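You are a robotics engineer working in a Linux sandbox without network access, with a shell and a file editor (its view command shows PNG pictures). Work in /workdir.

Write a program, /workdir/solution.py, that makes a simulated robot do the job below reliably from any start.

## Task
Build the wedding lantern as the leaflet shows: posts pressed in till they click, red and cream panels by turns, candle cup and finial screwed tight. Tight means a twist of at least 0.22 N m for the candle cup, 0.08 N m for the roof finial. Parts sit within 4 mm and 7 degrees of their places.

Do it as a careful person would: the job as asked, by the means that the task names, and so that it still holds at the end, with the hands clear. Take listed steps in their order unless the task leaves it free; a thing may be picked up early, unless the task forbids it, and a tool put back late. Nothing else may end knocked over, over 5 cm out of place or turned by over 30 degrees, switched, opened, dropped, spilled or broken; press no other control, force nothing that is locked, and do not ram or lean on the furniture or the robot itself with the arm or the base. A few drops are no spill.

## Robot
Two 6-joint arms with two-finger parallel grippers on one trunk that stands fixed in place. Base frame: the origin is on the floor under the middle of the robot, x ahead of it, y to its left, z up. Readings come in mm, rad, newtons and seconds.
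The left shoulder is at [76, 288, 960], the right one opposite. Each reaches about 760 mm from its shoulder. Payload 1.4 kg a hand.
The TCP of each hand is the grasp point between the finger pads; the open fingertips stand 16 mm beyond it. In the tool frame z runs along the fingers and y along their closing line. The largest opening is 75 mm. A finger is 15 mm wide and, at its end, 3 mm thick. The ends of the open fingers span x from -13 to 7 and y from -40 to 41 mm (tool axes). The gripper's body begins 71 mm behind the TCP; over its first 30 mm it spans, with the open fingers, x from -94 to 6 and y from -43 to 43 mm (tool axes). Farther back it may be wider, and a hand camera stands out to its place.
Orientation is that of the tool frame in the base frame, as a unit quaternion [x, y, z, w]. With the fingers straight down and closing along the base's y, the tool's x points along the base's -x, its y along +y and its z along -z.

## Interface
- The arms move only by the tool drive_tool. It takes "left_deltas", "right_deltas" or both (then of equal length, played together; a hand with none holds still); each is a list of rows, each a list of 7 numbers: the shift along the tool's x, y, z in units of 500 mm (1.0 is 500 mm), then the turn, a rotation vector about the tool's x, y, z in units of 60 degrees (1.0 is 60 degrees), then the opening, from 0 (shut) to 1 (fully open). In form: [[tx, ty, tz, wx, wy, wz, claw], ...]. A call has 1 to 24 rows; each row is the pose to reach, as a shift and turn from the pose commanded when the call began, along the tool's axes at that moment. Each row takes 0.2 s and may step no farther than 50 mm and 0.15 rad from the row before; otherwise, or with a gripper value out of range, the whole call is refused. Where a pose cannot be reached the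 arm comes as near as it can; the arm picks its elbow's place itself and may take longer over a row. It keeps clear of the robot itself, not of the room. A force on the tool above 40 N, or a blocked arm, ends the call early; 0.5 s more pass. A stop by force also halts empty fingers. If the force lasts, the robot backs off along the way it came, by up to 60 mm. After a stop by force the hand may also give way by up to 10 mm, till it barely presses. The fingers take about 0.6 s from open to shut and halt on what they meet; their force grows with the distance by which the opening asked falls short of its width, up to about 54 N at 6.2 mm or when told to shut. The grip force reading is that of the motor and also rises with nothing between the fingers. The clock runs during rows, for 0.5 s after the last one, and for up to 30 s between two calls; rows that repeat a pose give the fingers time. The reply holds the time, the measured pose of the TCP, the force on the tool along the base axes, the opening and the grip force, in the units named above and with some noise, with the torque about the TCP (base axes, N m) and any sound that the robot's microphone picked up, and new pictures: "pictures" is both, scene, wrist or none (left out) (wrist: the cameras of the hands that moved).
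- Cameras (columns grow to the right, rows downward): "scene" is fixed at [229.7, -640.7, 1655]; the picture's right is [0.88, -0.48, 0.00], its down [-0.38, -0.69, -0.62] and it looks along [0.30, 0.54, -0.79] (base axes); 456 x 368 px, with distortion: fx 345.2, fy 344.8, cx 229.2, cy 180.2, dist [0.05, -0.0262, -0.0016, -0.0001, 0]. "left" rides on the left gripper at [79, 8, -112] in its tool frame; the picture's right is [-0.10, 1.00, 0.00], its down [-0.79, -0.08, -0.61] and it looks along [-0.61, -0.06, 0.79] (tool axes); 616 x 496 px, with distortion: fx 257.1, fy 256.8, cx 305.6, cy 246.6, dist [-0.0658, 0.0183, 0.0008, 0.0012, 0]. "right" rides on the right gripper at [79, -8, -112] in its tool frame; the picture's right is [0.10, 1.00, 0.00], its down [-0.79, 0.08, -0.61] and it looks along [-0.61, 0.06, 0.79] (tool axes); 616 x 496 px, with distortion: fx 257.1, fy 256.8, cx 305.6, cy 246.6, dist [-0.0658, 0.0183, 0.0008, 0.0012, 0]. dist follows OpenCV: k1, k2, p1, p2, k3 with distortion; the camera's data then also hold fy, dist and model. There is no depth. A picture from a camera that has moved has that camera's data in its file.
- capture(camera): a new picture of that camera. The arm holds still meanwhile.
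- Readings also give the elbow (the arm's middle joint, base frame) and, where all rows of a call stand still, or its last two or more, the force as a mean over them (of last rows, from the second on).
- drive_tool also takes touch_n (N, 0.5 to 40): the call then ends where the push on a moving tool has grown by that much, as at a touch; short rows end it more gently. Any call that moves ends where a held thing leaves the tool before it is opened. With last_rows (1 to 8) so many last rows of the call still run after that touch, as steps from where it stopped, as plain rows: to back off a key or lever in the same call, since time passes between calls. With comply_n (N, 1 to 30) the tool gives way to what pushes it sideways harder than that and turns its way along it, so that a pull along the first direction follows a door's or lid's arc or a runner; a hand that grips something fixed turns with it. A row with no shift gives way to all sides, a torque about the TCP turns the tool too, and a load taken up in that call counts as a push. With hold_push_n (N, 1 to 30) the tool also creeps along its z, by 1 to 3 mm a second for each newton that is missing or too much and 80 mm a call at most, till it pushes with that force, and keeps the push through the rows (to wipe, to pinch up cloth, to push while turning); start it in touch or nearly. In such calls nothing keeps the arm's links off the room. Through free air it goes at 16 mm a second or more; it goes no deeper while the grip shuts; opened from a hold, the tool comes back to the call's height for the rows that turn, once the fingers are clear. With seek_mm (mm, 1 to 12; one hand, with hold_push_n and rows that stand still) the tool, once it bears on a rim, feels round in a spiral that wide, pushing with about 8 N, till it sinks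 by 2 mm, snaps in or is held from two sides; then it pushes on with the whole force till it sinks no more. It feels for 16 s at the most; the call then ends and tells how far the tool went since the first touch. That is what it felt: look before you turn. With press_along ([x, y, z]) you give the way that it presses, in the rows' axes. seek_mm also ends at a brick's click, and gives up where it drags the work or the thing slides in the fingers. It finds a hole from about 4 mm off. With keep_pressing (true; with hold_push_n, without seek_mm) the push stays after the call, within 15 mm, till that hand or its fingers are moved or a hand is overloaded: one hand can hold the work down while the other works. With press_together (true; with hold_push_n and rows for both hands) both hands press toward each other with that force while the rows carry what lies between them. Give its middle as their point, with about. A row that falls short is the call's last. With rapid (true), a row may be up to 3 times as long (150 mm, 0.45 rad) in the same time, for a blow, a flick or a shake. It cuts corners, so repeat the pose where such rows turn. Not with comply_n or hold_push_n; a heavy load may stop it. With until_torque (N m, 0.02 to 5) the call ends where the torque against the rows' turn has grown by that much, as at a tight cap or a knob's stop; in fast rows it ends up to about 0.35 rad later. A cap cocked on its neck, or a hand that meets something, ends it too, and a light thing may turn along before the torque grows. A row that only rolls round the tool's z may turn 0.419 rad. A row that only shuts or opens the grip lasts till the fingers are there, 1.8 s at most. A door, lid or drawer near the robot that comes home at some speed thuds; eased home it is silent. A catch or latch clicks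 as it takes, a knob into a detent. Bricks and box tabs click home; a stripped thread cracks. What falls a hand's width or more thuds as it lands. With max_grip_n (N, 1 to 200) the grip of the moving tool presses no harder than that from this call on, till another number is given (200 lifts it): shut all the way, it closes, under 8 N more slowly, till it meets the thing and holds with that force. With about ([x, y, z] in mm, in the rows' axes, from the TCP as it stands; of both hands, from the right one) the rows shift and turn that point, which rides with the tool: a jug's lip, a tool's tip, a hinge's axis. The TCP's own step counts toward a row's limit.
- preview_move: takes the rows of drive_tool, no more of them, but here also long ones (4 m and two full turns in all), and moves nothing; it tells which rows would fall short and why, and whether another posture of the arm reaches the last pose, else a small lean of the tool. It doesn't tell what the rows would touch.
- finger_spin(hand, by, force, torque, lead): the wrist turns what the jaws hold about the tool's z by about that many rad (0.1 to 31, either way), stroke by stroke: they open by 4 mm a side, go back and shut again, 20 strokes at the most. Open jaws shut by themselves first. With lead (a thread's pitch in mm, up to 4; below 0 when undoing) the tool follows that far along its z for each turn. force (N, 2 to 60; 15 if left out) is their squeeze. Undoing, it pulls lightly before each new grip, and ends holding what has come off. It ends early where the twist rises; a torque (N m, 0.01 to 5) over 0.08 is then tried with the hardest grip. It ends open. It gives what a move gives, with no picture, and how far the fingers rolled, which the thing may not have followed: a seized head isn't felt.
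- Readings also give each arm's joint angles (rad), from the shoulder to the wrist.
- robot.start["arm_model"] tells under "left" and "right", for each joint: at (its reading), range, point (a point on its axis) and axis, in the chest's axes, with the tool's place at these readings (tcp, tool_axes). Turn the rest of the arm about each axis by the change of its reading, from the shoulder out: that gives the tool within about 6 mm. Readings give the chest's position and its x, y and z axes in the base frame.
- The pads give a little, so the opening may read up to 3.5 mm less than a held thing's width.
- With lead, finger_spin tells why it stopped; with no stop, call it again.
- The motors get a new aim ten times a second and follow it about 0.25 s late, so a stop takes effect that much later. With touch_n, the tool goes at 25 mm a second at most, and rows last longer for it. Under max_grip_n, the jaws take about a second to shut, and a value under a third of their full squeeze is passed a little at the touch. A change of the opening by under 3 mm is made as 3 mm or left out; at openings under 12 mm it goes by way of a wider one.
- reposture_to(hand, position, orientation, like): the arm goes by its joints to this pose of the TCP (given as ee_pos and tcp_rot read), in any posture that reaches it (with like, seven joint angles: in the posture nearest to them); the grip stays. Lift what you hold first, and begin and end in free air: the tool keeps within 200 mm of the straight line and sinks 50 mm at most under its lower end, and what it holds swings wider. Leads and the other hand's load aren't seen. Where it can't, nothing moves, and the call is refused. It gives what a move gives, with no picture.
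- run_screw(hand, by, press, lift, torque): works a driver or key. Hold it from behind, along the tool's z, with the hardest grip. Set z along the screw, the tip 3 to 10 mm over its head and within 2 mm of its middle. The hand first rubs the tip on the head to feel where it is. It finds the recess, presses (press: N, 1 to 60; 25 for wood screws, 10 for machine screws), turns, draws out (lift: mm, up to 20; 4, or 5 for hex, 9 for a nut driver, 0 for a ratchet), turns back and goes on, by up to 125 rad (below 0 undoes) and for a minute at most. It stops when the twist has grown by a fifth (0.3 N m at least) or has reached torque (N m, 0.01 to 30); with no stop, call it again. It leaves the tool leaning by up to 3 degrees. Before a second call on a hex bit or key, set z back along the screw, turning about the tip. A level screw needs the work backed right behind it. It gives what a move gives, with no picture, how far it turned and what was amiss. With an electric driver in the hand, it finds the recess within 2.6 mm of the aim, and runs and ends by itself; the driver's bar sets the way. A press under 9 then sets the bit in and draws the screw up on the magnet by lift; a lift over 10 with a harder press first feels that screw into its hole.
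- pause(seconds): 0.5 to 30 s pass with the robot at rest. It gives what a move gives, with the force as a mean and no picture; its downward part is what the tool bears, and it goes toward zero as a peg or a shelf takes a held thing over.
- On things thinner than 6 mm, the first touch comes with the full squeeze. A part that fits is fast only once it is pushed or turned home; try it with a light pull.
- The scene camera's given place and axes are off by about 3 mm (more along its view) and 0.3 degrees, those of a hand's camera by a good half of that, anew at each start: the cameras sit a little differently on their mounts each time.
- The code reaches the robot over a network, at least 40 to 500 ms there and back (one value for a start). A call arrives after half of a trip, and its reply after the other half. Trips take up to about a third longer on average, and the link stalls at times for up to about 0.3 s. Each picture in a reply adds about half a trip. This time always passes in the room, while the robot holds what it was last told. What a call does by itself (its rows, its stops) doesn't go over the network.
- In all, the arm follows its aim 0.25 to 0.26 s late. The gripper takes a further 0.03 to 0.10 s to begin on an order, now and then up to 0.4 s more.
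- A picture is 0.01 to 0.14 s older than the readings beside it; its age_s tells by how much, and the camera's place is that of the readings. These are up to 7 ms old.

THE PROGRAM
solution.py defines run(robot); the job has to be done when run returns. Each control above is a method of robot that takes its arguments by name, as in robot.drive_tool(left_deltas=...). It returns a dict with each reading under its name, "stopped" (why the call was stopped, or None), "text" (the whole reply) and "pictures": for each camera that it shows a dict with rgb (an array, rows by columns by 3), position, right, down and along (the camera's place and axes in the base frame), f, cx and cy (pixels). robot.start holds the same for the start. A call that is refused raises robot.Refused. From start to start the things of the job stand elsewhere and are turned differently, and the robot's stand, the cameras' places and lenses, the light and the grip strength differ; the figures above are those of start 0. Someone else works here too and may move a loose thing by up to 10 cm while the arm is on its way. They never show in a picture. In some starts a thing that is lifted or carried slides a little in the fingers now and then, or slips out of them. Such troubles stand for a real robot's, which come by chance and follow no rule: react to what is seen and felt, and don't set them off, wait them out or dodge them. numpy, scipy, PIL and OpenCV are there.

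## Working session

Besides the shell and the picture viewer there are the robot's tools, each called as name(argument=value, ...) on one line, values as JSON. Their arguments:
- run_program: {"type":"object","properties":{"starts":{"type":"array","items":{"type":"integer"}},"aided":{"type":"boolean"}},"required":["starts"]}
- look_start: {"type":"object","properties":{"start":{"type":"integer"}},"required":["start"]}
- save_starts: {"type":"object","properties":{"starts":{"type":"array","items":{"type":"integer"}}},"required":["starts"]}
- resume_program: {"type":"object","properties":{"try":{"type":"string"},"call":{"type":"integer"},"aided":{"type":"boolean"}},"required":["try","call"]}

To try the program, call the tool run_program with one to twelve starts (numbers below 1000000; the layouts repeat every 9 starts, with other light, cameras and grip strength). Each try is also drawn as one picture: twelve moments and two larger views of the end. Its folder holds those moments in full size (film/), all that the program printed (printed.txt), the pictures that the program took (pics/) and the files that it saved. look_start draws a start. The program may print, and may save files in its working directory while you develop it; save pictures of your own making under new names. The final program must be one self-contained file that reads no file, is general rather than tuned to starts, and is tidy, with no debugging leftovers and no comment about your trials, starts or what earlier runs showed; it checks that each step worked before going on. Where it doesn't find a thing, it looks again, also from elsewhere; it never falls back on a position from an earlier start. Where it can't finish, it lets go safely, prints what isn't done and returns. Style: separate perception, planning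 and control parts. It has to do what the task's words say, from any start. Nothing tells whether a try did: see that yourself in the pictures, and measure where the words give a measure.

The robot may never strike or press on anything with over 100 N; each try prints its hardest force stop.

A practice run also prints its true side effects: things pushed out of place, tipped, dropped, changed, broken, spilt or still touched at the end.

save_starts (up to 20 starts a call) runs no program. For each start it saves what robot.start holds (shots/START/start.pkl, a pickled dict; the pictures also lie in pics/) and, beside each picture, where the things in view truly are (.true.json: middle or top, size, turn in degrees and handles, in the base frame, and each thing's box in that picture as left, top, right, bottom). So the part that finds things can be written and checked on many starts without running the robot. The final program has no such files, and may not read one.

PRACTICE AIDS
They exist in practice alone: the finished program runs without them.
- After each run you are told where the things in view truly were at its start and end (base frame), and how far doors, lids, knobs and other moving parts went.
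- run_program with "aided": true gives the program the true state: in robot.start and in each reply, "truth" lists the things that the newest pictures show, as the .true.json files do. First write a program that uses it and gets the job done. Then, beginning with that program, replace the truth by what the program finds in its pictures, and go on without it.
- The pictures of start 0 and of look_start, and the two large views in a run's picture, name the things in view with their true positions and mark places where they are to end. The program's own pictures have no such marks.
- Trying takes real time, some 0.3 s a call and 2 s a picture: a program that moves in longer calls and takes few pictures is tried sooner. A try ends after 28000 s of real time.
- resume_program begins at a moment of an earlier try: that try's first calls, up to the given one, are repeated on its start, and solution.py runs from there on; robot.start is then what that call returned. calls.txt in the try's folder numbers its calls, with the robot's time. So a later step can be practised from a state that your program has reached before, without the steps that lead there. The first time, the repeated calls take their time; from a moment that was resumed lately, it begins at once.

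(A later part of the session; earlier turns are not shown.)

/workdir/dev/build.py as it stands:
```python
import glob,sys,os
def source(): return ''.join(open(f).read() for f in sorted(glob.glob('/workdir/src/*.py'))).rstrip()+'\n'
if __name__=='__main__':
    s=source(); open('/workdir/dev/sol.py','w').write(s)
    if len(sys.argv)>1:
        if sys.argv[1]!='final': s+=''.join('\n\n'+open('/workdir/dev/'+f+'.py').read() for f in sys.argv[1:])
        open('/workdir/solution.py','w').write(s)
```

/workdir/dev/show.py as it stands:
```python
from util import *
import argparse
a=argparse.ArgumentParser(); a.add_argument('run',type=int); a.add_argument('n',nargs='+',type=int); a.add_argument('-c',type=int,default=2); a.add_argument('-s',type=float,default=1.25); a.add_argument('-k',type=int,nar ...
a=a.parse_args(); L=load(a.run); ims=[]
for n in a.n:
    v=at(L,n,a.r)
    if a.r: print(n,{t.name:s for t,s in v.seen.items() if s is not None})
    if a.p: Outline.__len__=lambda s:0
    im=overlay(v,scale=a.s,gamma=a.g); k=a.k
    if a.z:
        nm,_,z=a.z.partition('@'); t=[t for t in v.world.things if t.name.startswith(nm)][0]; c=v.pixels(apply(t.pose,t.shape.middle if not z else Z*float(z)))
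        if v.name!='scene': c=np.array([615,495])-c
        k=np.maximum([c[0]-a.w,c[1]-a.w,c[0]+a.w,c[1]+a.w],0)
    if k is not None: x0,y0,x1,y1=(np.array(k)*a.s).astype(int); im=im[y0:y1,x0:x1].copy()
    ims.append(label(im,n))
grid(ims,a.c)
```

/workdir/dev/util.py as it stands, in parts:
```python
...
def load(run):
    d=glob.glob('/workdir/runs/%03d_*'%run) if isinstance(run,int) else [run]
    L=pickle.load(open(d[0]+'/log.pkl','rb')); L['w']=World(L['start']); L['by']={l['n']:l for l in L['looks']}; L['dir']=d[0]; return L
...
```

```bash
cd /workdir/runs; cat 023_start1/log.txt | cut -c1-200 | head -330
```

```text
STEP finding the parts
  look #5 left seen 1 missed [] 0.2s
  look #8 right seen 13 missed [] 0.5s
  look #10 right seen 9 missed [] 0.3s
== checkpoint s0 call 10 t 15.8 22.9
   cpu 6.4
STEP the deck
  look #14 left deck True n228 a0.93 d[-3.  -2.2 -1.9] seen 5 missed [] 0.2s
  look #16 left deck True n214 a0.92 d[ 0.1 -0.1  0.1] seen 5 missed [] 0.2s
  look #21 left seen 8 missed [] 0.3s
     slip? [(np.float64(0.52), 200)] [22.2 -0.0 27.6 | -66.7 -115.4 31.2]
     held [22.8 0.1 27.4 | -63.9 -116.5 30.7] 29.2
  look #23 left foot True n43 a0.97 d[1.8 1.8 0.8] deck True n203 a0.68 d[ 0.6 -0.4 -0.1] seen 8 missed [] 0.3s
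     miss 3.20 [-4.4 3.5 -1.3 | 1.4 0.9 -2.4] slack -0.18
  look #25 left foot True n41 a0.97 d[0.6 0.6 0.4] deck True n203 a0.80 d[ 0.1 -0.1 -0. ] seen 7 missed [] 0.2s
     miss 1.52 [-2.0 2.4 -3.6 | 0.6 1.0 -1.5] slack -0.20
  look #27 left foot True n41 a1.00 d[-0.3  0.1 -0.1] deck True n204 a0.82 d[ 0.2 -0.1 -0. ] seen 7 missed [] 0.2s
     miss 0.92 [-1.2 1.9 -2.9 | 0.6 0.3 -0.7] slack -0.19
  look #29 left foot True n42 a0.97 d[ 0.2  0.1 -0.7] deck True n203 a0.87 d[ 0.1 -0.   0. ] seen 7 missed [] 0.3s
     offset [0.2 0.2 38.8 | -0.2 0.2 -0.6] [ 2.3  0.2 -1.5]
  look #31 left foot True n54 a0.61 d[-0.3 -0.2 -0.7] deck True n197 a0.88 d[-0.1  0.1  0. ] seen 7 missed [] 0.3s
     offset [-0.2 -0.1 2.6 | -0.2 0.2 -0.6] [ 1.8 -0.3 -0.6]
the deck: the deck doesn't go in
  look #37 left seen 6 missed [] 0.2s
  look #38 right seen 9 missed [] 0.3s
     held [22.6 -0.0 27.9 | -60.6 -118.1 28.8] 29.2
  look #40 left foot True n42 a0.91 d[-0.1 -0.  -0.3] deck True n202 a0.89 d[ 0.1 -0.   0. ] seen 7 missed [] 0.3s
  look #41 right foot True n106 a0.84 d[ 0.  0. -0.] deck True n186 a0.88 d[-0.   0.1 -0. ] seen 10 missed [] 0.2s
     miss 3.15 [-3.7 5.9 0.1 | 1.7 1.0 -0.3] slack -0.18
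  look #43 left foot True n42 a0.97 d[0.4 0.7 0. ] deck True n202 a0.87 d[ 0.1 -0.   0. ] seen 7 missed [] 0.3s
  look #44 right foot True n104 a0.86 d[ 0.  0. -0.] deck True n185 a0.89 d[-0.   0.1  0. ] seen 10 missed [] 0.2s
     miss 1.36 [-1.9 1.8 -3.8 | 0.6 0.4 -0.3] slack -0.18
  look #46 left foot True n42 a0.97 d[0.1 0.  0.3] deck True n202 a0.89 d[ 0. -0.  0.] seen 7 missed [] 0.3s
  look #47 right foot True n104 a0.85 d[-0.  0. -0.] deck True n184 a0.89 d[-0.   0.1  0. ] seen 10 missed [] 0.2s
     miss 1.55 [-1.8 2.4 -3.7 | 0.6 0.5 -0.1] slack -0.12
  look #49 left foot True n42 a0.97 d[0.1 0.2 0. ] deck True n202 a0.91 d[ 0. -0.  0.] seen 6 missed [] 0.3s
  look #50 right foot True n104 a0.83 d[ 0.  0. -0.] deck True n185 a0.89 d[-0.   0.1 -0. ] seen 10 missed [] 0.2s
     miss 1.00 [-1.4 1.5 -2.2 | 0.2 0.3 -0.1] slack -0.12
  look #52 left foot True n42 a1.00 d[-0.1  0.2 -1. ] deck True n202 a0.90 d[ 0.1 -0.1  0. ] seen 6 missed [] 0.2s
  look #53 right foot True n102 a0.82 d[-0.  0.  0.] deck True n185 a0.93 d[-0.2  0.2  0. ] seen 10 missed [] 0.2s
     offset [-0.5 -0.0 38.9 | 0.0 0.2 -0.2] [-2.8  1.8 -1.3]
  look #55 left foot True n53 a0.53 d[-0.1  0.6 -1.2] deck True n197 a0.89 d[-0.  0.  0.] seen 6 missed [] 0.3s
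  look #56 right foot True n51 a0.75 d[ 0.  0. -0.] deck True n180 a0.95 d[-0.1  0.1 -0. ] seen 10 missed [] 0.2s
     offset [-0.4 0.1 2.3 | 0.1 0.2 -0.3] [-2.2  2.2 -1.1]
the deck: the deck doesn't go in
  look #61 left seen 6 missed [] 0.2s
  look #62 right seen 9 missed [] 0.2s
     held [22.8 0.0 27.4 | -60.0 -118.3 28.5] 29.2
  look #64 left foot True n43 a0.94 d[-0.4 -0.5 -0.1] deck True n202 a0.90 d[ 0.1 -0.1  0. ] seen 7 missed [] 0.2s
  look #65 right foot True n106 a0.84 d[-0.  0. -0.] deck True n186 a0.89 d[-0.   0.1 -0. ] seen 10 missed [] 0.2s
     miss 3.61 [-3.5 6.5 1.0 | 1.6 1.0 -0.2] slack 0.00
  look #67 left foot True n42 a0.97 d[-0.  -0.   0.3] deck True n202 a0.90 d[ 0.1 -0.   0. ] seen 6 missed [] 0.3s
  look #68 right foot True n104 a0.83 d[-0.  0.  0.] deck True n185 a0.88 d[-0.1  0.1 -0. ] seen 10 missed [] 0.2s
     miss 1.56 [-0.9 2.5 -3.7 | 0.5 0.4 0.0] slack 0.01
  look #70 left foot True n42 a0.97 d[-0.1 -0.6  0.4] deck True n202 a0.91 d[ 0.1 -0.   0. ] seen 6 missed [] 0.2s
  look #71 right foot True n104 a0.86 d[-0.  0.  0.] deck True n185 a0.85 d[-0.   0.1 -0. ] seen 10 missed [] 0.2s
     miss 1.48 [-0.8 2.6 -3.7 | 0.5 0.4 -0.1] slack 0.06
  look #73 left foot True n41 a0.97 d[ 0.3  0.9 -0.4] deck True n202 a0.92 d[ 0. -0. -0.] seen 6 missed [] 0.2s
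  look #74 right foot True n106 a0.86 d[ 0.  0. -0.] deck True n186 a0.93 d[-0.   0.1 -0. ] seen 10 missed [] 0.2s
     miss 0.40 [-0.2 1.2 -1.2 | 0.3 0.3 -0.0] slack 0.05
  look #76 left foot True n41 a0.97 d[-0.5 -0.1 -0.5] deck True n202 a0.92 d[ 0.1 -0.1  0. ] seen 6 missed [] 0.3s
  look #77 right foot True n102 a0.86 d[-0.  0.  0.] deck True n185 a0.90 d[-0.1  0.2  0.1] seen 10 missed [] 0.2s
     offset [0.2 0.5 37.9 | 0.0 0.1 -0.1] [ 0.4 -1.  -1.2]
  look #79 left foot True n53 a0.43 d[-0.3  0.3 -0.7] deck True n195 a0.92 d[ 0. -0.  0.] seen 6 missed [] 0.3s
  look #80 right foot True n51 a0.76 d[0. 0. 0.] deck True n180 a0.94 d[-0.1  0.2  0. ] seen 10 missed [] 0.2s
     offset [0.2 0.5 1.3 | -0.0 0.2 -0.1] [-2.7  1.7 -0.6]
  look #83 left foot None n13 a0.38 d[ 0.2  1.1 -0.4] seen 4 missed [] 0.2s
  look #84 right foot None n60 a0.68 d[-0. -0.  0.] seen 8 missed [] 0.2s
== checkpoint s1 call 84 t 130.5 131.4
   cpu 12.0
STEP the candle cup
  look #89 right candle cup True n100 a0.99 d[ 3.  -2.2  1.9] seen 6 missed [] 0.3s
  look #91 right candle cup True n102 a0.95 d[-0.6  0.3  0.2] seen 5 missed [] 0.2s
  look #96 right seen 2 missed [] 0.2s
     held [13.1 0.1 25.0 | 12.4 -139.8 -4.3] 38.5
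  look #97 right deck True n226 a1.00 d[-0.  0. -0.] candle cup True n85 a0.92 d[ 0.2  0.1 -0. ] seen 3 missed [] 0.2s
     miss 2.85 [-2.6 0.6 7.7 | 0.3 0.1 -20.2] slack 0.04
  look #99 right deck True n219 a1.00 d[ 0.1  0.  -0.1] candle cup True n85 a0.95 d[-0. -0.  0.] seen 3 missed [] 0.2s
     miss 1.03 [-2.0 0.4 -0.6 | 0.3 0.3 -20.2] slack 0.03
  look #101 right deck True n219 a1.00 d[-0.2  0.5 -0. ] candle cup True n85 a0.93 d[-0. -0.  0.] seen 3 missed [] 0.2s
     miss 0.59 [-1.0 0.2 -0.6 | 0.3 0.2 -20.1] slack 0.08
  look #103 right deck True n213 a1.00 d[ 0.2 -0.1 -0.7] candle cup True n85 a0.92 d[ 0.2  0.  -0.2] seen 3 missed [] 0.2s
     offset [-0.7 -0.4 5.4 | 0.3 0.3 -20.4] [ 0.6 -0.3  4.7]
  look #107 right deck True n194 a0.98 d[ 0.6 -0.3  1.7] seen 3 missed [] 0.2s
   stroke 10 40.0
  look #109 right candle cup True n100 a0.97 d[ 1.2 -1.1 -0.1] seen 3 missed [] 0.2s
  look #111 right candle cup True n102 a0.97 d[-0.6  1.3 -1. ] seen 3 missed [] 0.2s
   height 5.10 [614.7 -70.3 769.6 | 0.1 0.0 28.2]
  look #117 right deck True n212 a1.00 d[ 1.1 -1.   0.3] candle cup True n103 a0.96 d[ 1.  -1.   0.3] seen 3 missed [] 0.3s
   height 5.03 [614.7 -70.3 769.6 | 0.1 0.0 28.2]
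  look #123 right deck True n214 a1.00 d[ 0.5 -0.8  0.9] candle cup True n103 a0.92 d[ 0.4 -1.   0.7] seen 3 missed [] 0.4s
   height 4.88 [614.7 -70.3 769.6 | 0.1 0.1 28.2]
  look #129 right deck True n211 a1.00 d[ 1.  -0.3  0.1] candle cup True n102 a0.93 d[ 0.8 -0.4 -0.1] seen 3 missed [] 0.4s
   height 4.75 [614.6 -70.3 769.6 | 0.1 0.1 28.2]
  look #135 right deck True n210 a1.00 d[0.2 1.2 0.9] candle cup True n102 a0.93 d[0.1 1.1 0.8] seen 3 missed [] 0.3s
   height 4.64 [614.7 -70.3 769.6 | 0.1 0.1 28.3]
  look #141 right deck True n210 a1.00 d[ 0.6 -1.1  0.4] candle cup True n103 a0.96 d[ 0.5 -1.1  0.2] seen 3 missed [] 0.3s
   height 4.48 [614.6 -70.4 769.6 | 0.1 0.1 28.2]
  look #147 right deck True n210 a1.00 d[ 0.7 -0.3  0.1] candle cup True n103 a0.94 d[ 0.6 -0.3 -0.1] seen 3 missed [] 0.3s
   height 4.32 [614.5 -70.4 769.6 | 0.1 0.1 28.2]
  look #153 right deck True n210 a1.00 d[ 0.4 -0.2  0.3] candle cup True n103 a0.93 d[ 0.4 -0.3  0.2] seen 3 missed [] 0.3s
   height 4.16 [614.6 -70.4 769.6 | 0.1 0.1 28.2]
  look #159 right deck True n211 a0.99 d[ 0.2 -0.   0.6] candle cup True n102 a0.92 d[ 0.1 -0.   0.5] seen 3 missed [] 0.3s
   height 4.01 [614.5 -70.4 769.6 | 0.1 0.1 28.2]
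  look #165 right deck True n210 a1.00 d[ 0.4 -0.6 -0.4] candle cup True n102 a0.93 d[ 0.3 -0.7 -0.5] seen 3 missed [] 0.4s
   height 3.88 [614.4 -70.4 769.6 | 0.1 0.1 28.2]
  look #171 right deck True n210 a0.99 d[ 0.1 -0.  -0. ] candle cup True n103 a0.89 d[ 0.1 -0.1 -0.2] seen 3 missed [] 0.3s
   height 3.72 [614.5 -70.4 769.6 | 0.1 0.1 28.2]
  look #177 right deck True n212 a0.98 d[ 0.3 -0.2  0.7] candle cup True n102 a0.94 d[ 0.3 -0.1  0.6] seen 3 missed [] 0.3s
   height 3.58 [614.5 -70.3 769.6 | 0.1 0.1 28.2]
  look #183 right deck True n210 a1.00 d[ 0.   0.2 -0.1] candle cup True n103 a0.92 d[-0.   0.2 -0.3] seen 3 missed [] 0.3s
   height 3.43 [614.5 -70.4 769.6 | 0.1 0.1 28.2]
  look #189 right deck True n211 a0.99 d[ 0.4 -0.7  0.5] candle cup True n103 a0.91 d[ 0.4 -0.7  0.3] seen 3 missed [] 0.3s
   height 3.26 [614.6 -70.4 769.6 | 0.1 0.1 28.2]
  look #195 right deck True n210 a0.99 d[ 0.5 -0.8 -0.1] candle cup True n103 a0.95 d[ 0.4 -0.8 -0.2] seen 3 missed [] 0.3s
   height 3.12 [614.6 -70.4 769.6 | 0.1 0.1 28.2]
  look #201 right deck True n210 a0.99 d[ 0.2 -0.1  0.3] candle cup True n102 a0.93 d[ 0.1 -0.1  0.1] seen 3 missed [] 0.3s
   height 3.01 [614.6 -70.4 769.6 | 0.1 0.1 28.2]
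  look #207 right deck True n210 a1.00 d[0.  0.4 0.3] candle cup True n103 a0.92 d[-0.   0.3  0.2] seen 3 missed [] 0.3s
   height 2.84 [614.6 -70.4 769.6 | 0.1 0.1 28.2]
  look #213 right deck True n210 a0.98 d[-0.   0.4 -0.3] candle cup True n102 a0.91 d[-0.   0.4 -0.5] seen 3 missed [] 0.3s
   height 2.73 [614.6 -70.5 769.6 | 0.1 0.1 28.3]
  look #219 right deck True n210 a0.99 d[ 0.2 -0.4  0.2] candle cup True n102 a0.93 d[ 0.1 -0.5 -0. ] seen 3 missed [] 0.3s
   height 2.54 [614.6 -70.5 769.6 | 0.1 0.1 28.2]
  look #225 right deck True n210 a0.98 d[0.1 0.2 0.4] candle cup True n103 a0.95 d[0.  0.2 0.2] seen 3 missed [] 0.3s
   height 2.38 [614.7 -70.5 769.6 | 0.1 0.1 28.2]
  look #231 right deck True n210 a0.98 d[ 0.6 -0.3 -0.1] candle cup True n102 a0.92 d[ 0.6 -0.4 -0.3] seen 3 missed [] 0.4s
   height 2.26 [614.6 -70.5 769.6 | 0.1 0.1 28.2]
  look #237 right deck True n210 a0.99 d[-0.   0.9  0.3] candle cup True n102 a0.94 d[-0.1  0.8  0.2] seen 3 missed [] 0.3s
   height 2.14 [614.6 -70.5 769.6 | 0.1 0.1 28.2]
  look #243 right deck True n210 a1.00 d[ 0.3 -0.7  0.3] candle cup True n103 a0.93 d[ 0.3 -0.7  0.1] seen 3 missed [] 0.3s
   height 1.96 [614.5 -70.4 769.6 | 0.1 0.1 28.2]
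  look #249 right deck True n210 a1.00 d[ 0.4 -0.5  0.2] candle cup True n102 a0.95 d[ 0.3 -0.5 -0. ] seen 3 missed [] 0.3s
   height 1.80 [614.5 -70.5 769.6 | 0.1 0.1 28.2]
  look #255 right deck True n211 a0.98 d[ 0.5 -0.4  0.1] candle cup True n103 a0.96 d[ 0.5 -0.4 -0.1] seen 3 missed [] 0.3s
   height 1.63 [614.5 -70.4 769.6 | 0.1 0.1 28.2]
  look #261 right deck True n210 a0.99 d[0.2 0.1 0.4] candle cup True n102 a0.95 d[0.2 0.1 0.2] seen 3 missed [] 0.4s
   height 1.47 [614.5 -70.4 769.6 | 0.1 0.1 28.2]
  look #267 right deck True n210 a0.96 d[0.  0.4 0.3] candle cup True n102 a0.94 d[0.1 0.3 0.2] seen 3 missed [] 0.3s
   height 1.33 [614.6 -70.4 769.6 | 0.1 0.1 28.3]
  look #273 right deck True n210 a0.98 d[0.3 1.  0.2] candle cup True n103 a0.93 d[ 0.3  1.1 -0. ] seen 3 missed [] 0.3s
   height 1.17 [614.7 -70.4 769.6 | 0.1 0.1 28.2]
      twist 0.04 [0.01, -0.16, 0.03] [-3.5 -2.3 -0.6]
      twist 0.06 [0.02, -0.14, 0.02] [-4.5 -2.4 -0.3]
      twist 0.07 [0.07, -0.17, 0.07] [-6.4 -3.5 -0.5]
      twist 0.07 [0.15, -0.27, 0.09] [-8.8 -3.9  1.1]
      twist 0.06 [0.16, -0.2, 0.07] [-7.2 -5.  -0.3]
      twist 0.05 [0.11, -0.19, 0.03] [ 0.9  0.  -0.2]
      twist 0.14 [-0.15, 0.29, 0.14] [6.1 2.4 2. ]
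      twist 0.06 [-0.19, 0.45, 0.07] [8.5 5.5 2.1]
      twist 0.01 [0.07, -0.34, 0.01] [-8.3 -5.4  0.2]
  look #287 right deck True n210 a0.98 d[ 0.4 -0.4  0.1] candle cup True n103 a0.89 d[ 0.5 -0.4 -0.1] seen 3 missed [] 0.3s
   height 0.99 [614.7 -70.4 769.6 | 0.1 0.1 28.3]
      twist 0.09 [-0.1, -0.08, 0.11] [-1.8 -0.6 -0.4]
      twist 0.12 [-0.25, 0.19, 0.11] [7.5 2.8 0.3]
      twist 0.09 [-0.2, -0.08, 0.07] [-3.7 -2.6  0.1]
      twist 0.11 [-0.08, 0.02, 0.12] [-1.  -0.5 -0.3]
      twist 0.06 [-0.12, 0.17, 0.04] [-4.2 -2.6  0.1]
      twist 0.07 [-0.05, -0.01, 0.07] [-5.2 -2.3 -0.4]
      twist 0.06 [-0.01, 0.02, 0.04] [-5.  -3.4 -0.6]
      twist 0.03 [-0.24, 0.31, -0.03] [7.2 5.6 2.4]
      twist 0.10 [0.09, -0.25, 0.11] [-9.8 -5.1  1.1]
  look #301 right deck True n210 a0.99 d[-0.7  0.4  0. ] candle cup True n102 a0.94 d[-0.6  0.4 -0.1] seen 3 missed [] 0.3s
   height 0.84 [614.7 -70.5 769.6 | 0.1 0.1 28.3]
      twist 0.06 [-0.09, 0.06, 0.07] [ 3.2  1.  -0.8]
      twist 0.07 [-0.01, -0.19, 0.09] [-8.1 -2.9 -0.1]
      twist 0.08 [-0.15, 0.07, 0.09] [-4.5 -1.8  0.5]
      twist 0.09 [-0.17, 0.19, 0.07] [-3.7 -2.  -0.1]
      twist 0.10 [-0.16, 0.23, 0.13] [7.2 3.  0.7]
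      twist 0.08 [-0.03, -0.15, 0.08] [-8.  -4.7 -0.4]
      twist 0.08 [0.04, -0.19, 0.06] [-9.2 -4.6  0.4]
      twist 0.06 [0.02, -0.17, 0.07] [-6.5 -4.1 -0.1]
      twist 0.13 [0.0, -0.02, 0.15] [-6.3 -3.9  0.1]
  look #315 right deck True n210 a0.98 d[-0.  -0.  -0.1] candle cup True n103 a0.92 d[-0.   0.  -0.3] seen 3 missed [] 0.3s
   height 0.66 [614.7 -70.4 769.6 | 0.1 0.1 28.3]
      twist 0.04 [-0.14, 0.17, 0.06] [-3.  -1.4  2.7]
      twist 0.09 [0.06, -0.24, 0.09] [-7.4 -3.9 -0.2]
      twist 0.06 [-0.09, 0.16, 0.04] [ 1.  -0.2  0.3]
      twist 0.07 [-0.1, -0.14, 0.06] [-0.4 -0.1  0.8]
      twist 0.08 [-0.07, -0.17, 0.08] [-6.2 -4.5 -0.1]
      twist 0.10 [-0.13, 0.24, 0.09] [3.  0.8 1.4]
      twist 0.04 [0.01, -0.18, 0.01] [-5.9 -3.4  0.1]
      twist 0.06 [-0.15, 0.14, 0.02] [-3.5 -2.6  0. ]
      twist 0.07 [-0.02, 0.0, 0.07] [-9.8 -5.6  1.5]
  look #329 right deck True n210 a0.98 d[ 0.3 -0.3  0.2] candle cup True n103 a0.92 d[ 0.3 -0.3  0. ] seen 3 missed [] 0.3s
   height 0.50 [614.7 -70.5 769.6 | 0.1 0.1 28.3]
      twist 0.08 [0.06, -0.1, 0.08] [-5.3 -2.6  1.2]
      twist 0.09 [-0.16, 0.22, 0.11] [5.5 2.8 3.1]
      twist 0.06 [-0.19, 0.27, 0.03] [7.  3.5 2.1]
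      twist 0.04 [0.04, -0.15, 0.04] [-5.7 -3.1  0.3]
      twist 0.07 [-0.03, 0.04, 0.07] [-3.5 -2.4 -0.1]
      twist 0.05 [0.02, -0.07, 0.06] [-6.9 -4.   1.1]
      twist 0.07 [0.11, -0.13, 0.07] [-7.2 -4.6 -0.2]
      twist 0.10 [0.05, -0.06, 0.12] [-6.6 -4.7 -0.8]
      twist 0.12 [0.21, -0.23, 0.15] [-7.  -5.2  0.1]
  look #343 right deck True n210 a0.98 d[-0.2  1.3  0.3] candle cup True n102 a0.98 d[-0.3  1.3  0.1] seen 3 missed [] 0.3s
   height 0.37 [614.7 -70.5 769.6 | 0.1 0.1 28.3]
      twist 0.19 [0.33, 0.0, 0.21] [-5.6 -4.3  0.2]
      twist 0.33 [0.09, 0.16, 0.41] [3.1 0.8 3.4]
      twist 0.39 [0.09, 0.12, 0.44] [-3.9 -3.3 -0.6]
      twist 0.39 [0.23, -0.03, 0.48] [-6.  -4.   0.6]
      twist 0.31 [0.31, 0.05, 0.42] [-5.  -6.  -0.1]
      twist 0.44 [0.02, 0.16, 0.5] [-3.7 -3.7  0.1]
  look #354 right deck True n200 a0.95 d[-2.  -0.9 -0. ] candle cup True n98 a0.96 d[-1.9 -0.9  0. ] seen 4 missed [] 0.2s
== checkpoint s2 call 354 t 138.5 531.6
   cpu 15.4
STEP the candle
  look #357 right candle True n56 a0.88 d[-0.5  1.4 -0.1] seen 5 missed [] 0.3s
  look #359 right candle True n56 a0.75 d[-0.2 -0.4 -0.1] seen 5 missed [] 0.2s
  look #364 right seen 3 missed [] 0.2s
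     held [23.1 -0.0 27.7 | 46.1 -126.5 -20.0] 30.0
  look #365 right candle cup True n84 a0.93 d[ 0. -0. -0.] candle True n47 a0.85 d[-0.2 -0.1  0.1] seen 4 missed [] 0.1s
     miss 4.56 [-4.3 -0.4 9.3 | -0.5 1.4 -39.9] slack -0.06
  look #367 right candle cup True n73 a0.95 d[-0.1  0.5  0.2] candle True n46 a0.91 d[0.6 0.3 0.1] seen 4 missed [] 0.2s
     miss 0.48 [-0.5 -0.7 -1.4 | -0.1 0.2 -39.9] slack -0.05
  look #369 right candle cup True n75 a0.94 d[-0.3  0.1 -1.4] candle True n33 a0.91 d[0.4 0.2 0. ] seen 4 missed [] 0.2s
     offset [0.2 -0.1 13.7 | 0.2 -0.3 -39.8] [-0.5 -1.6  7.3]
the candle: the candle doesn't go in
  look #375 right seen 3 missed [] 0.2s
  look #376 left seen 3 missed [] 0.2s
     held [22.7 -0.0 28.2 | 46.1 -126.5 -20.0] 30.0
  look #377 right candle cup True n85 a0.89 d[ 0. -0. -0.] candle True n46 a0.80 d[-0.2  0.   0. ] seen 4 missed [] 0.2s
  look #378 left candle cup True n103 a0.86 d[-0.  0.  0.] candle True n21 a0.90 d[ 0.3  0.1 -0.1] seen 4 missed [] 0.1s
     miss 2.69 [-0.8 -1.5 7.9 | -0.0 0.6 -59.9] slack -0.08
  look #380 right candle cup True n73 a0.95 d[ 0.1 -0.3 -0. ] candle True n46 a0.91 d[0.2 0.  0.1] seen 4 missed [] 0.2s
  look #381 left candle cup True n80 a0.72 d[-0.  0. -0.] candle True n20 a0.95 d[ 0.2  0.1 -0.1] seen 4 missed [] 0.1s
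     miss 0.37 [-1.0 -0.6 -0.0 | 0.3 0.4 -59.8] slack -0.07
  look #383 right candle cup True n75 a0.94 d[ 0.  -0.4 -0.3] candle True n33 a0.91 d[0.1 0.  0.1] seen 4 missed [] 0.2s
  look #384 left candle cup True n78 a0.75 d[-0.  0.  0.] candle None n7 a0.86 d[-0.  0.  0.] seen 3 missed [] 0.1s
     offset [-0.1 -0.3 9.9 | 0.3 0.5 -59.8] [-0.1  0.   0.1]
  look #386 right candle cup True n77 a0.94 d[ 0.  -0.5 -0.7] candle True n29 a0.90 d[-0.   0.   0.1] seen 4 missed [] 0.3s
  look #387 left candle cup True n78 a0.70 d[-0.  0.  0.] candle None n3 a0.67 d[-0.  0.  0.] seen 3 missed [] 0.1s
     offset [0.5 0.1 2.1 | 0.6 -0.0 -59.8] [ 0.  -0.1  2.7]
  look #390 right candle cup True n73 a0.89 d[ 0.2 -0.3  0.6] seen 3 missed [] 0.2s
  look #391 left candle cup True n78 a0.72 d[-0.1  0.1  0. ] seen 3 missed [] 0.1s
== checkpoint s3 call 391 t 584.4 583.5
   cpu 4.5
STEP bringing the lantern within reach
  look #395 left finial True n50 a0.88 d[-4.4  0.2 -1.3] seen 13 missed [] 0.3s
  look #397 left finial True n48 a0.83 d[-0.7 -0.2  0.4] seen 10 missed [] 0.4s
  look #402 left seen 2 missed [] 0.2s
     held [6.4 -0.0 19.2 | -52.4 -143.9 13.0] 23.3
  look #407 left finial True n49 a0.91 d[ 1.1 -0.7  0.1] seen 3 missed [] 0.2s
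  look #411 right candle cup True n73 a0.95 d[-0.1 -0.8 -0.6] seen 4 missed [] 0.2s
  look #413 right candle cup True n76 a0.98 d[-0.3  0.8 -0.2] seen 4 missed [] 0.2s
  look #420 right deck True n197 a0.98 d[ 1.3  0.  -0.1] seen 8 missed [] 0.3s
  look #422 right candle cup True n66 a0.88 d[-0.2 -2.3 -0.5] seen 8 missed [] 0.3s
  look #424 right candle cup True n69 a0.86 d[-0.1 -0.1  0.1] seen 8 missed [] 0.3s
  look #431 right deck True n196 a0.99 d[ 0.2 -0.1  0.5] seen 8 missed [] 0.3s
== checkpoint s4 call 431 t 619.6 655.5
   cpu 6.0
STEP checking that the candle cup is tight
   stroke 19 10.0
  look #433 right candle cup True n60 a0.91 d[-1.1 -0.  -0.3] seen 5 missed [] 0.2s
  look #435 right candle cup True n64 a0.86 d[ 0.3 -0.9  0.5] seen 5 missed [] 0.2s
   height -0.01 [487.3 -70.1 769.6 | 0.1 0.1 25.0]
      twist 0.55 [-0.2, -0.24, 0.57] [-5.  -1.4  0.2]
  look #441 right deck True n185 a0.98 d[ 0.1 -0.  -0.2] candle cup True n60 a0.89 d[ 0.2 -0.2 -0.2] seen 5 missed [] 0.2s
== checkpoint s5 call 441 t 619.6 668.6
   cpu 1.0
STEP post 1
  look #445 right post 1 True n70 a0.91 d[-0.8 -1.2 -0.9] seen 9 missed [] 0.3s
  look #447 right post 1 True n70 a0.97 d[-0.1 -0.3 -0.4] seen 8 missed [] 0.2s
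  look #452 right seen 5 missed [] 0.2s
     held [55.1 0.2 87.3 | 126.8 -88.7 -40.2] 11.8
  look #454 right deck True n81 a1.00 d[0.2 0.1 0.2] post 1 True n68 a0.98 d[ 0.1  0.1 -0.1] seen 6 missed [] 0.2s
     miss 2.34 [-2.1 -0.6 6.0 | -0.5 0.3 -80.0] slack -0.16
  look #456 right deck True n82 a0.95 d[-0.2 -0.2 -0.2] post 1 True n68 a0.98 d[ 0.1  0.1 -0. ] seen 6 missed [] 0.2s
     miss 0.26 [-0.5 -0.3 0.5 | -0.1 -0.2 -79.9] slack -0.18
  look #458 right deck True n90 a0.97 d[ 0.5 -0.4 -0.2] post 1 True n61 a0.93 d[ 0.1  0.2 -0. ] seen 6 missed [] 0.3s
     offset [0.0 -0.2 8.3 | -0.2 -0.2 -79.9] [-3.  -0.7 -0.5]
  look #460 right deck True n90 a0.98 d[ 0.3  0.  -0.2] post 1 True n61 a0.93 d[ 0.1  0.1 -0. ] seen 6 missed [] 0.3s
     offset [0.0 -0.2 8.3 | -0.2 -0.2 -79.9] [-2.5 -0.7 -0.2]
   #461 drive_tool None ['heard: snap']
  look #465 right deck True n61 a0.97 d[ 0.3 -0.4  0. ] seen 5 missed [] 0.2s
== checkpoint s6 call 465 t 619.6 707.1
   cpu 2.6
STEP post 2
  look #467 right post 2 True n70 a0.94 d[-1.1 -1.7 -0.4] seen 10 missed [] 0.3s
  look #469 right post 2 True n70 a0.93 d[-0.1  0.4 -0.1] seen 11 missed [] 0.3s
  look #475 right seen 6 missed [] 0.2s
     held [40.5 0.0 95.0 | 133.4 -93.3 -30.0] 11.8
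  look #477 right deck True n114 a0.95 d[-0.3  0.7  0.3] post 2 True n66 a0.91 d[ 0.1  0.1 -0.1] seen 7 missed [] 0.2s
     miss 2.66 [-2.6 0.8 6.1 | -0.5 0.4 -160.0] slack -0.16
  look #479 right deck True n111 a0.92 d[-0.1  0.1  0. ] post 2 True n66 a0.89 d[ 0.   0.  -0.1] seen 7 missed [] 0.2s
     miss 0.32 [-0.6 0.3 -0.7 | 0.0 0.3 -160.0] slack -0.10
  look #481 right deck True n109 a0.95 d[-0.1 -0.1 -0.3] post 2 True n60 a0.77 d[-2.6 -2.  -0.2] seen 7 missed [] 0.3s
     offset [-2.9 2.8 7.6 | -1.2 2.2 -159.9] [2.3 0.8 0.8]
  look #483 right deck True n113 a0.96 d[-0.1 -0.1 -0.3] post 2 True n58 a0.84 d[ 0.2  0.2 -0.1] seen 7 missed [] 0.2s
     offset [-0.5 0.2 7.6 | 0.1 0.1 -159.9] [2.4 1.3 1. ]
   #486 drive_tool None ['heard: snap']
  look #490 right deck True n100 a0.95 d[ 0.7 -0.4 -0. ] seen 6 missed [] 0.2s
== checkpoint s7 call 490 t 619.6 746.3
   cpu 2.8
STEP post 3
  look #492 right post 3 True n72 a0.93 d[-1.  -0.2 -0.8] seen 11 missed [] 0.3s
  look #494 right post 3 True n72 a0.94 d[-0.2  0.5 -0.2] seen 10 missed [] 0.3s
  look #499 right seen 7 missed [] 0.2s
     held [40.5 0.2 96.0 | 123.6 -103.6 -27.8] 11.8
  look #501 right deck True n129 a0.95 d[-0.  -0.5  0.1] post 3 True n66 a0.94 d[ 0.1  0.  -0. ] seen 8 missed ['rack'] 0.3s
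     miss 2.41 [0.5 -1.6 6.2 | -0.3 0.1 -40.0] slack -0.14
  look #503 right deck True n130 a0.97 d[ 0.  -0.2 -0.6] post 3 True n66 a0.92 d[ 0.1  0.  -0. ] seen 9 missed [] 0.3s
     miss 0.38 [0.2 -0.2 1.9 | 0.1 0.3 -39.9] slack -0.13
  look #505 right deck True n137 a0.99 d[-0.   0.  -0.2] post 3 True n59 a0.83 d[3.1 1.6 0.2] seen 10 missed [] 0.3s
     offset [1.4 2.4 8.0 | 1.9 0.0 -39.9] [-0.8  0.2 -0.2]
  look #507 right deck True n136 a0.98 d[-0.   0.  -0.2] post 3 True n60 a0.86 d[ 0.4  0.2 -0. ] seen 10 missed [] 0.3s
     offset [-0.0 -0.2 7.7 | 0.3 0.3 -39.9] [-0.4 -0.8  0.8]
   #510 drive_tool None ['heard: snap']
  look #514 right deck True n118 a0.96 d[ 0.6 -1.3  0.4] seen 7 missed ['rack'] 0.2s
== checkpoint s8 call 514 t 619.6 783.5
   cpu 3.0
STEP post 4
  look #516 right post 4 True n67 a0.88 d[-0.9  0.3 -0.4] seen 10 missed [] 0.3s
  look #518 right post 4 True n59 a0.86 d[-0.  -0.6 -0. ] seen 9 missed [] 0.3s
  look #524 right seen 8 missed [] 0.3s
     held [24.9 0.0 101.3 | 119.1 -119.1 -16.0] 11.5
  look #526 right deck True n159 a0.98 d[ 0.5 -0.8 -0.1] post 4 True n61 a0.85 d[ 0.1  0.1 -0. ] seen 10 missed [] 0.3s
     miss 2.59 [1.2 1.5 6.3 | -0.1 -0.6 160.1] slack 0.15
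  look #528 right deck True n158 a0.98 d[-0.  -0.1  0.5] post 4 True n61 a0.90 d[0. 0. 0.] seen 10 missed [] 0.3s
     miss 0.51 [0.4 0.9 -0.7 | 0.2 0.0 160.0] slack 0.18
  look #530 right deck True n158 a0.99 d[-0.4  0.1 -0.5] post 4 True n58 a0.88 d[0.5 0.4 0.1] seen 10 missed [] 0.3s
     offset [-0.4 -0.2 8.9 | 0.2 0.7 160.0] [-2.4 -1.4  0. ]
  look #532 right deck True n158 a0.99 d[-0.5  0.4 -0.6] post 4 True n58 a0.88 d[0.6 0.4 0.2] seen 10 missed [] 0.3s
     offset [-0.4 -0.2 8.9 | 0.2 0.8 160.0] [-3.3 -2.  -0.2]
   #535 drive_tool None ['heard: snap']
  look #539 right deck True n154 a0.99 d[ 0.3 -0.3  0. ] seen 9 missed [] 0.3s
== checkpoint s9 call 539 t 619.6 826.9
   cpu 3.1
STEP post 5
  look #542 right post 5 True n67 a0.82 d[-0.5 -0.4  0.3] seen 8 missed [] 0.2s
```

```bash
cd /workdir/runs; cat 023_start1/log.txt | cut -c1-200 | tail -n +330
```

```text
  look #542 right post 5 True n67 a0.82 d[-0.5 -0.4  0.3] seen 8 missed [] 0.2s
  look #544 right post 5 True n59 a0.83 d[-0.4  0.7 -0.4] seen 7 missed [] 0.2s
  look #550 right seen 11 missed [] 0.3s
     held [24.5 0.1 99.7 | 119.0 -119.0 -16.1] 11.5
  look #552 right deck True n148 a0.98 d[-0.7  0.7 -0.1] post 5 True n61 a0.83 d[ 0.1  0.  -0. ] seen 12 missed [] 0.3s
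     miss 3.20 [3.3 -0.5 6.8 | -0.3 -0.1 29.9] slack -0.17
  look #554 right deck True n145 a0.98 d[ 0.1 -0.3  0.1] post 5 True n61 a0.85 d[ 0.1 -0.  -0. ] seen 12 missed [] 0.3s
     miss 0.32 [0.2 -0.5 -1.1 | -0.1 0.5 30.1] slack -0.10
  look #556 right deck True n145 a0.98 d[ 0.  -0.2 -0.4] post 5 True n58 a0.91 d[0.5 0.1 0. ] seen 12 missed [] 0.3s
     offset [-0.5 1.1 9.3 | 0.4 0.5 30.1] [0.  0.9 0.8]
  look #558 right deck True n145 a0.98 d[ 0.  -0.2 -0.4] post 5 True n58 a0.90 d[0.5 0.1 0. ] seen 12 missed [] 0.3s
     offset [-0.5 1.1 9.3 | 0.4 0.5 30.1] [ 0.9 -0.1  0. ]
   #561 drive_tool None ['heard: snap']
  look #565 right deck True n140 a0.95 d[ 0.3 -1.1 -0.2] seen 10 missed [] 0.3s
== checkpoint s10 call 565 t 619.6 868.7
   cpu 3.2
STEP post 6
  look #567 right post 6 True n67 a0.89 d[-0.2 -1.  -0.1] seen 5 missed [] 0.2s
  look #569 right post 6 True n60 a0.90 d[-0.2  0.5  0.1] seen 5 missed [] 0.2s
  look #575 right seen 11 missed [] 0.3s
     held [24.0 0.4 101.8 | 108.3 -128.9 -13.4] 11.5
  look #577 right deck True n126 a0.95 d[ 0.4 -1.  -0.4] post 6 True n62 a0.74 d[ 0.1 -0.   0.1] seen 12 missed [] 0.4s
     miss 2.66 [0.6 0.4 9.3 | 0.3 0.2 99.9] slack 0.09
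  look #579 right deck True n120 a0.95 d[-0.3  0.6 -0.2] post 6 True n62 a0.71 d[ 0.1 -0.   0. ] seen 12 missed [] 0.3s
     miss 0.90 [0.2 1.8 0.6 | 0.3 -0.0 99.9] slack 0.15
  look #581 right deck True n122 a0.96 d[-0.1  0.1  0.2] post 6 True n62 a0.72 d[ 0.1 -0.   0. ] seen 12 missed [] 0.3s
     miss 0.64 [-0.1 1.0 -0.5 | -0.1 -0.0 100.0] slack 0.15
  look #583 right deck True n120 a0.94 d[-0.3  0.  -1.1] post 6 True n57 a0.83 d[7.7 3.4 1.1] seen 12 missed [] 0.3s
     offset [-7.8 1.3 12.5 | 3.9 3.1 99.9] [2.5 0.5 8.6]
post 6: the post 6 doesn't go in
  look #589 right seen 11 missed [] 0.3s
  look #590 left seen 8 missed [] 0.3s
     slip? [(np.float64(0.78), 62), (np.float64(0.94), 57)] [23.7 0.2 101.7 | 108.4 -129.1 -13.3]
     held [24.5 0.2 100.9 | 108.3 -129.0 -13.4] 11.5
  look #592 right deck True n127 a0.93 d[ 0.3 -1.  -0.4] post 6 True n62 a0.79 d[ 0.1 -0.   0. ] seen 12 missed [] 0.3s
  look #593 left deck True n148 a0.91 d[-0.  -0.1  0. ] post 6 True n58 a0.86 d[-0.1 -0.1 -0.1] seen 9 missed [] 0.2s
     miss 2.49 [0.5 0.5 8.2 | 0.2 -0.4 99.8] slack 0.12
  look #595 right deck True n124 a0.94 d[ 0.1  0.1 -0.3] post 6 True n62 a0.80 d[0.1 0.  0. ] seen 12 missed [] 0.3s
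  look #596 left deck True n145 a0.90 d[0. 0. 0.] post 6 True n58 a0.84 d[-0.1 -0.  -0. ] seen 9 missed [] 0.2s
     miss 0.71 [0.9 0.9 1.2 | 0.2 -0.4 99.7] slack 0.14
  look #598 right deck True n123 a0.93 d[-0.4  0.   0.2] post 6 True n55 a0.92 d[8.  3.6 1.1] seen 12 missed [] 0.4s
  look #599 left deck True n136 a0.87 d[ 0. -0. -0.] post 6 False n45 a0.22 d[ 0. -0. -0.] seen 8 missed ['post 6'] 0.2s
     offset [-9.5 0.6 8.2 | 4.2 3.3 99.6] [0.7 0.1 0.2]
  look #601 right deck True n123 a0.93 d[-0.4 -0.   0.1] post 6 True n55 a0.96 d[8.  3.6 1.1] seen 12 missed [] 0.3s
  look #602 left deck True n135 a0.88 d[ 0. -0. -0.] post 6 False n45 a0.22 d[ 0. -0. -0.] seen 8 missed ['post 6'] 0.2s
     offset [-9.4 0.6 8.2 | 4.2 3.3 99.6] [-0.3  0.1  0.8]
   #603 drive_tool None ['heard: snap']
  look #607 right deck True n111 a0.95 d[-0.2  0.3  0.6] seen 12 missed [] 0.3s
  look #608 left deck True n133 a0.88 d[ 0.1  0.  -0. ] seen 8 missed [] 0.2s
== checkpoint s11 call 608 t 937.5 936.7
   cpu 7.3
STEP red panel 1
  look #613 right red panel 1 True n50 a0.94 d[-0.4 -1.9 -0.7] seen 12 missed [] 0.3s
  look #615 right red panel 1 True n50 a0.94 d[ 0.4 -0.5 -0.2] seen 12 missed [] 0.3s
  look #623 right seen 10 missed [] 0.3s
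  look #624 left seen 8 missed [] 0.3s
     slip? [(np.float64(0.98), 48), (np.float64(0.64), 50)] [76.6 -0.1 76.9 | 100.6 -100.6 -42.1]
     held [75.5 0.2 77.6 | 101.3 -100.7 -41.5] 4.1
red panel 1: a place is out of reach
  look #627 right seen 10 missed [] 0.3s
  look #628 left seen 8 missed [] 0.2s
     slip? [(np.float64(0.96), 48), (np.float64(0.69), 48)] [75.4 0.2 77.6 | 101.3 -100.7 -41.5]
     held [75.5 0.2 77.6 | 101.4 -100.8 -41.5] 4.1
red panel 1: a place is out of reach
  look #631 right seen 10 missed [] 0.3s
  look #632 left seen 8 missed [] 0.2s
     slip? [(np.float64(0.96), 48), (np.float64(0.67), 48)] [75.5 0.2 77.6 | 101.4 -100.7 -41.5]
     held [75.5 0.2 77.5 | 101.4 -100.8 -41.4] 4.1
red panel 1: a place is out of reach
  look #635 right seen 10 missed [] 0.3s
  look #636 left seen 8 missed [] 0.2s
     slip? [(np.float64(0.92), 48), (np.float64(0.69), 48)] [75.5 0.2 77.5 | 101.4 -100.8 -41.4]
     held [75.5 0.2 77.5 | 101.4 -100.7 -41.5] 4.1
red panel 1: a place is out of reach
  look #639 right seen 10 missed [] 0.3s
  look #640 left seen 8 missed [] 0.2s
     slip? [(np.float64(0.98), 48), (np.float64(0.67), 48)] [75.5 0.2 77.5 | 101.4 -100.7 -41.5]
     held [75.5 0.2 77.5 | 101.5 -100.7 -41.5] 4.1
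red panel 1: a place is out of reach
FAILED red panel 1
```

View /workdir/runs/023_start1/film.png

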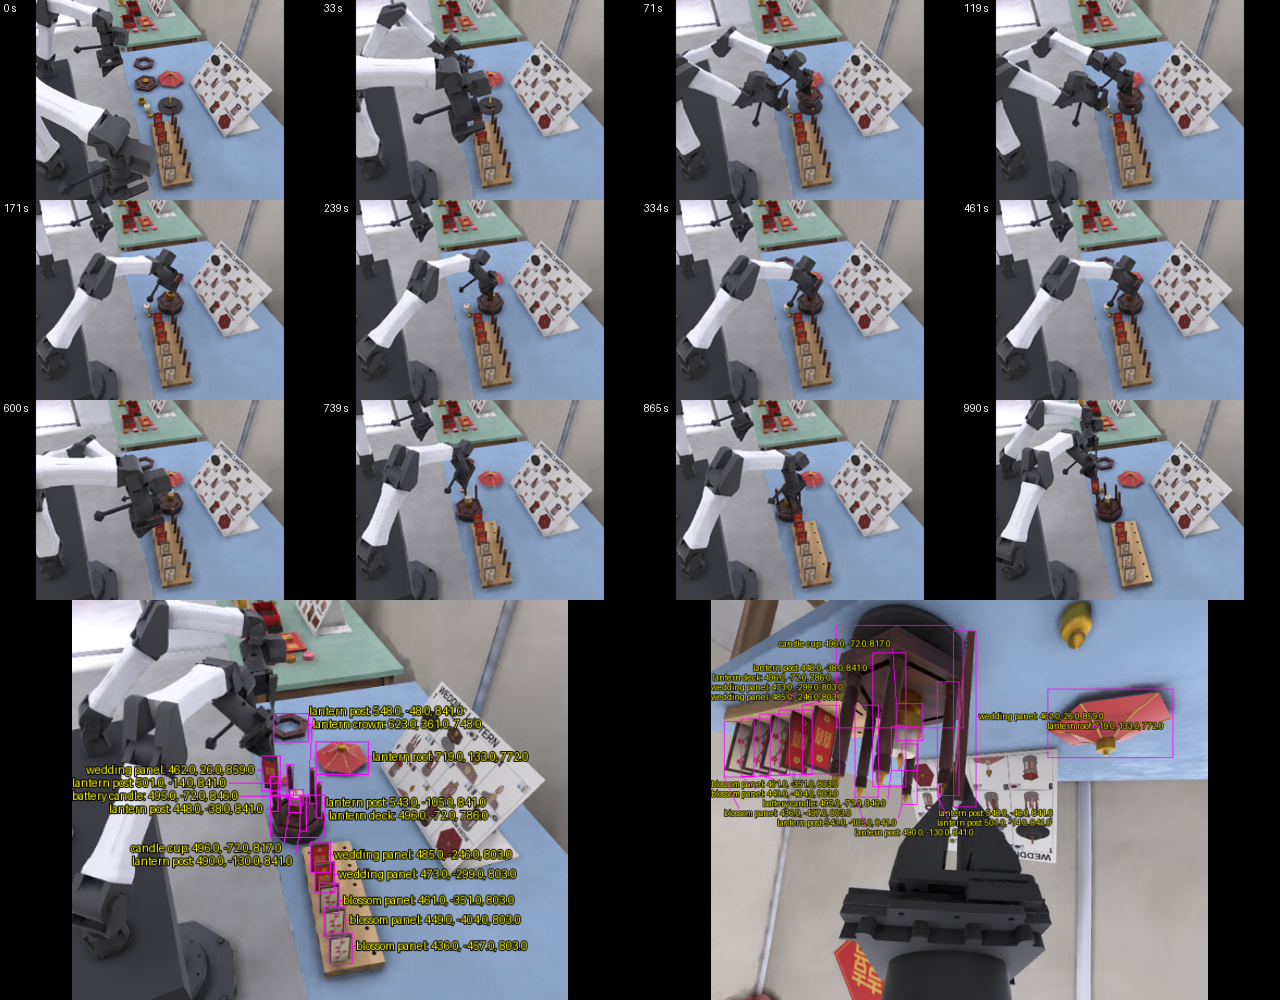

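```bash
cd /workdir/runs; ls -la --time-style=full-iso 023_start1 023_start2 | cut -c24-; ls -la --time-style=full-iso /workdir/solution.py; nproc; cd ../dev; sed -i "s/d=glob.glob('\/workdir\/runs\/%03d_\*'%run) if isinstance(run,int) else \[run\]/d=glob.glob('\/workdir\/runs\/%03d_*'%run) if isinstance(run,int) else glob.glob('\/workdir\/runs\/%03d_start%s'%(int(run.split('.')[0]),run.split('.')[1] if '.' in run else '*'))/" util.py; sed -i "s/a.add_argument('run',type=int)/a.add_argument('run')/" show.py; python3 build.py; python3 show.py 23.2 20 26 30 44 -s 1.1
```

```text
nt      4096 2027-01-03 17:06:56.137941789 +0000 .
nt      4096 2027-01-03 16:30:24.849861699 +0000 ..
nt     14556 1970-01-01 00:00:00.000000000 +0000 calls.txt
nt   3204250 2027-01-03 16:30:57.889084233 +0000 cp_s0.pkl
nt   3204251 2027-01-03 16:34:57.654188702 +0000 cp_s1.pkl
nt   3204254 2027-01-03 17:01:43.373059383 +0000 cp_s10.pkl
nt   3204254 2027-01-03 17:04:15.631370048 +0000 cp_s11.pkl
nt   3204253 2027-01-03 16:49:51.249904330 +0000 cp_s2.pkl
nt   3204254 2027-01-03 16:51:36.969136738 +0000 cp_s3.pkl
nt   3204254 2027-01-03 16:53:59.039768290 +0000 cp_s4.pkl
nt   3204254 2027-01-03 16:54:22.890382928 +0000 cp_s5.pkl
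nt   3204254 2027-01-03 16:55:39.184312661 +0000 cp_s6.pkl
nt   3204254 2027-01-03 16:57:16.791337463 +0000 cp_s7.pkl
nt   3204254 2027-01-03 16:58:46.571628362 +0000 cp_s8.pkl
nt   3204254 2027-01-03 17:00:09.184032557 +0000 cp_s9.pkl
nt      4096 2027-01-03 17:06:56.085941787 +0000 film
nt   1324712 1970-01-01 00:00:00.000000000 +0000 film.png
nt 205982836 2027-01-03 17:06:07.229940001 +0000 log.pkl
nt     28824 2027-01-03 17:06:07.009939993 +0000 log.txt
nt     20480 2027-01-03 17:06:06.144654981 +0000 pics
nt        19 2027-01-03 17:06:07.009939993 +0000 printed.txt
nt    106070 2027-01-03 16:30:24.854881922 +0000 solution.py



nt     4096 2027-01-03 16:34:43.021871135 +0000 .
nt     4096 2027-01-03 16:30:24.849861699 +0000 ..
nt     1571 1970-01-01 00:00:00.000000000 +0000 calls.txt
nt  3245529 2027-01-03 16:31:20.765407879 +0000 cp_s0.pkl
nt  3245530 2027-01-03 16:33:18.875269489 +0000 cp_s1.pkl
nt     4096 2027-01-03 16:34:43.009871135 +0000 film
nt  1269335 1970-01-01 00:00:00.000000000 +0000 film.png
nt 36130089 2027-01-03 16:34:22.929870401 +0000 log.pkl
nt     4124 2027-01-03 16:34:22.909870400 +0000 log.txt
nt     4096 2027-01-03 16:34:21.743605972 +0000 pics
nt       22 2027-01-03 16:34:22.909870400 +0000 printed.txt
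nt   106070 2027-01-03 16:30:24.854093552 +0000 solution.py
-rw-r--r-- 1 agent agent 106070 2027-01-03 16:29:38.487328885 +0000 /workdir/solution.py
2
```

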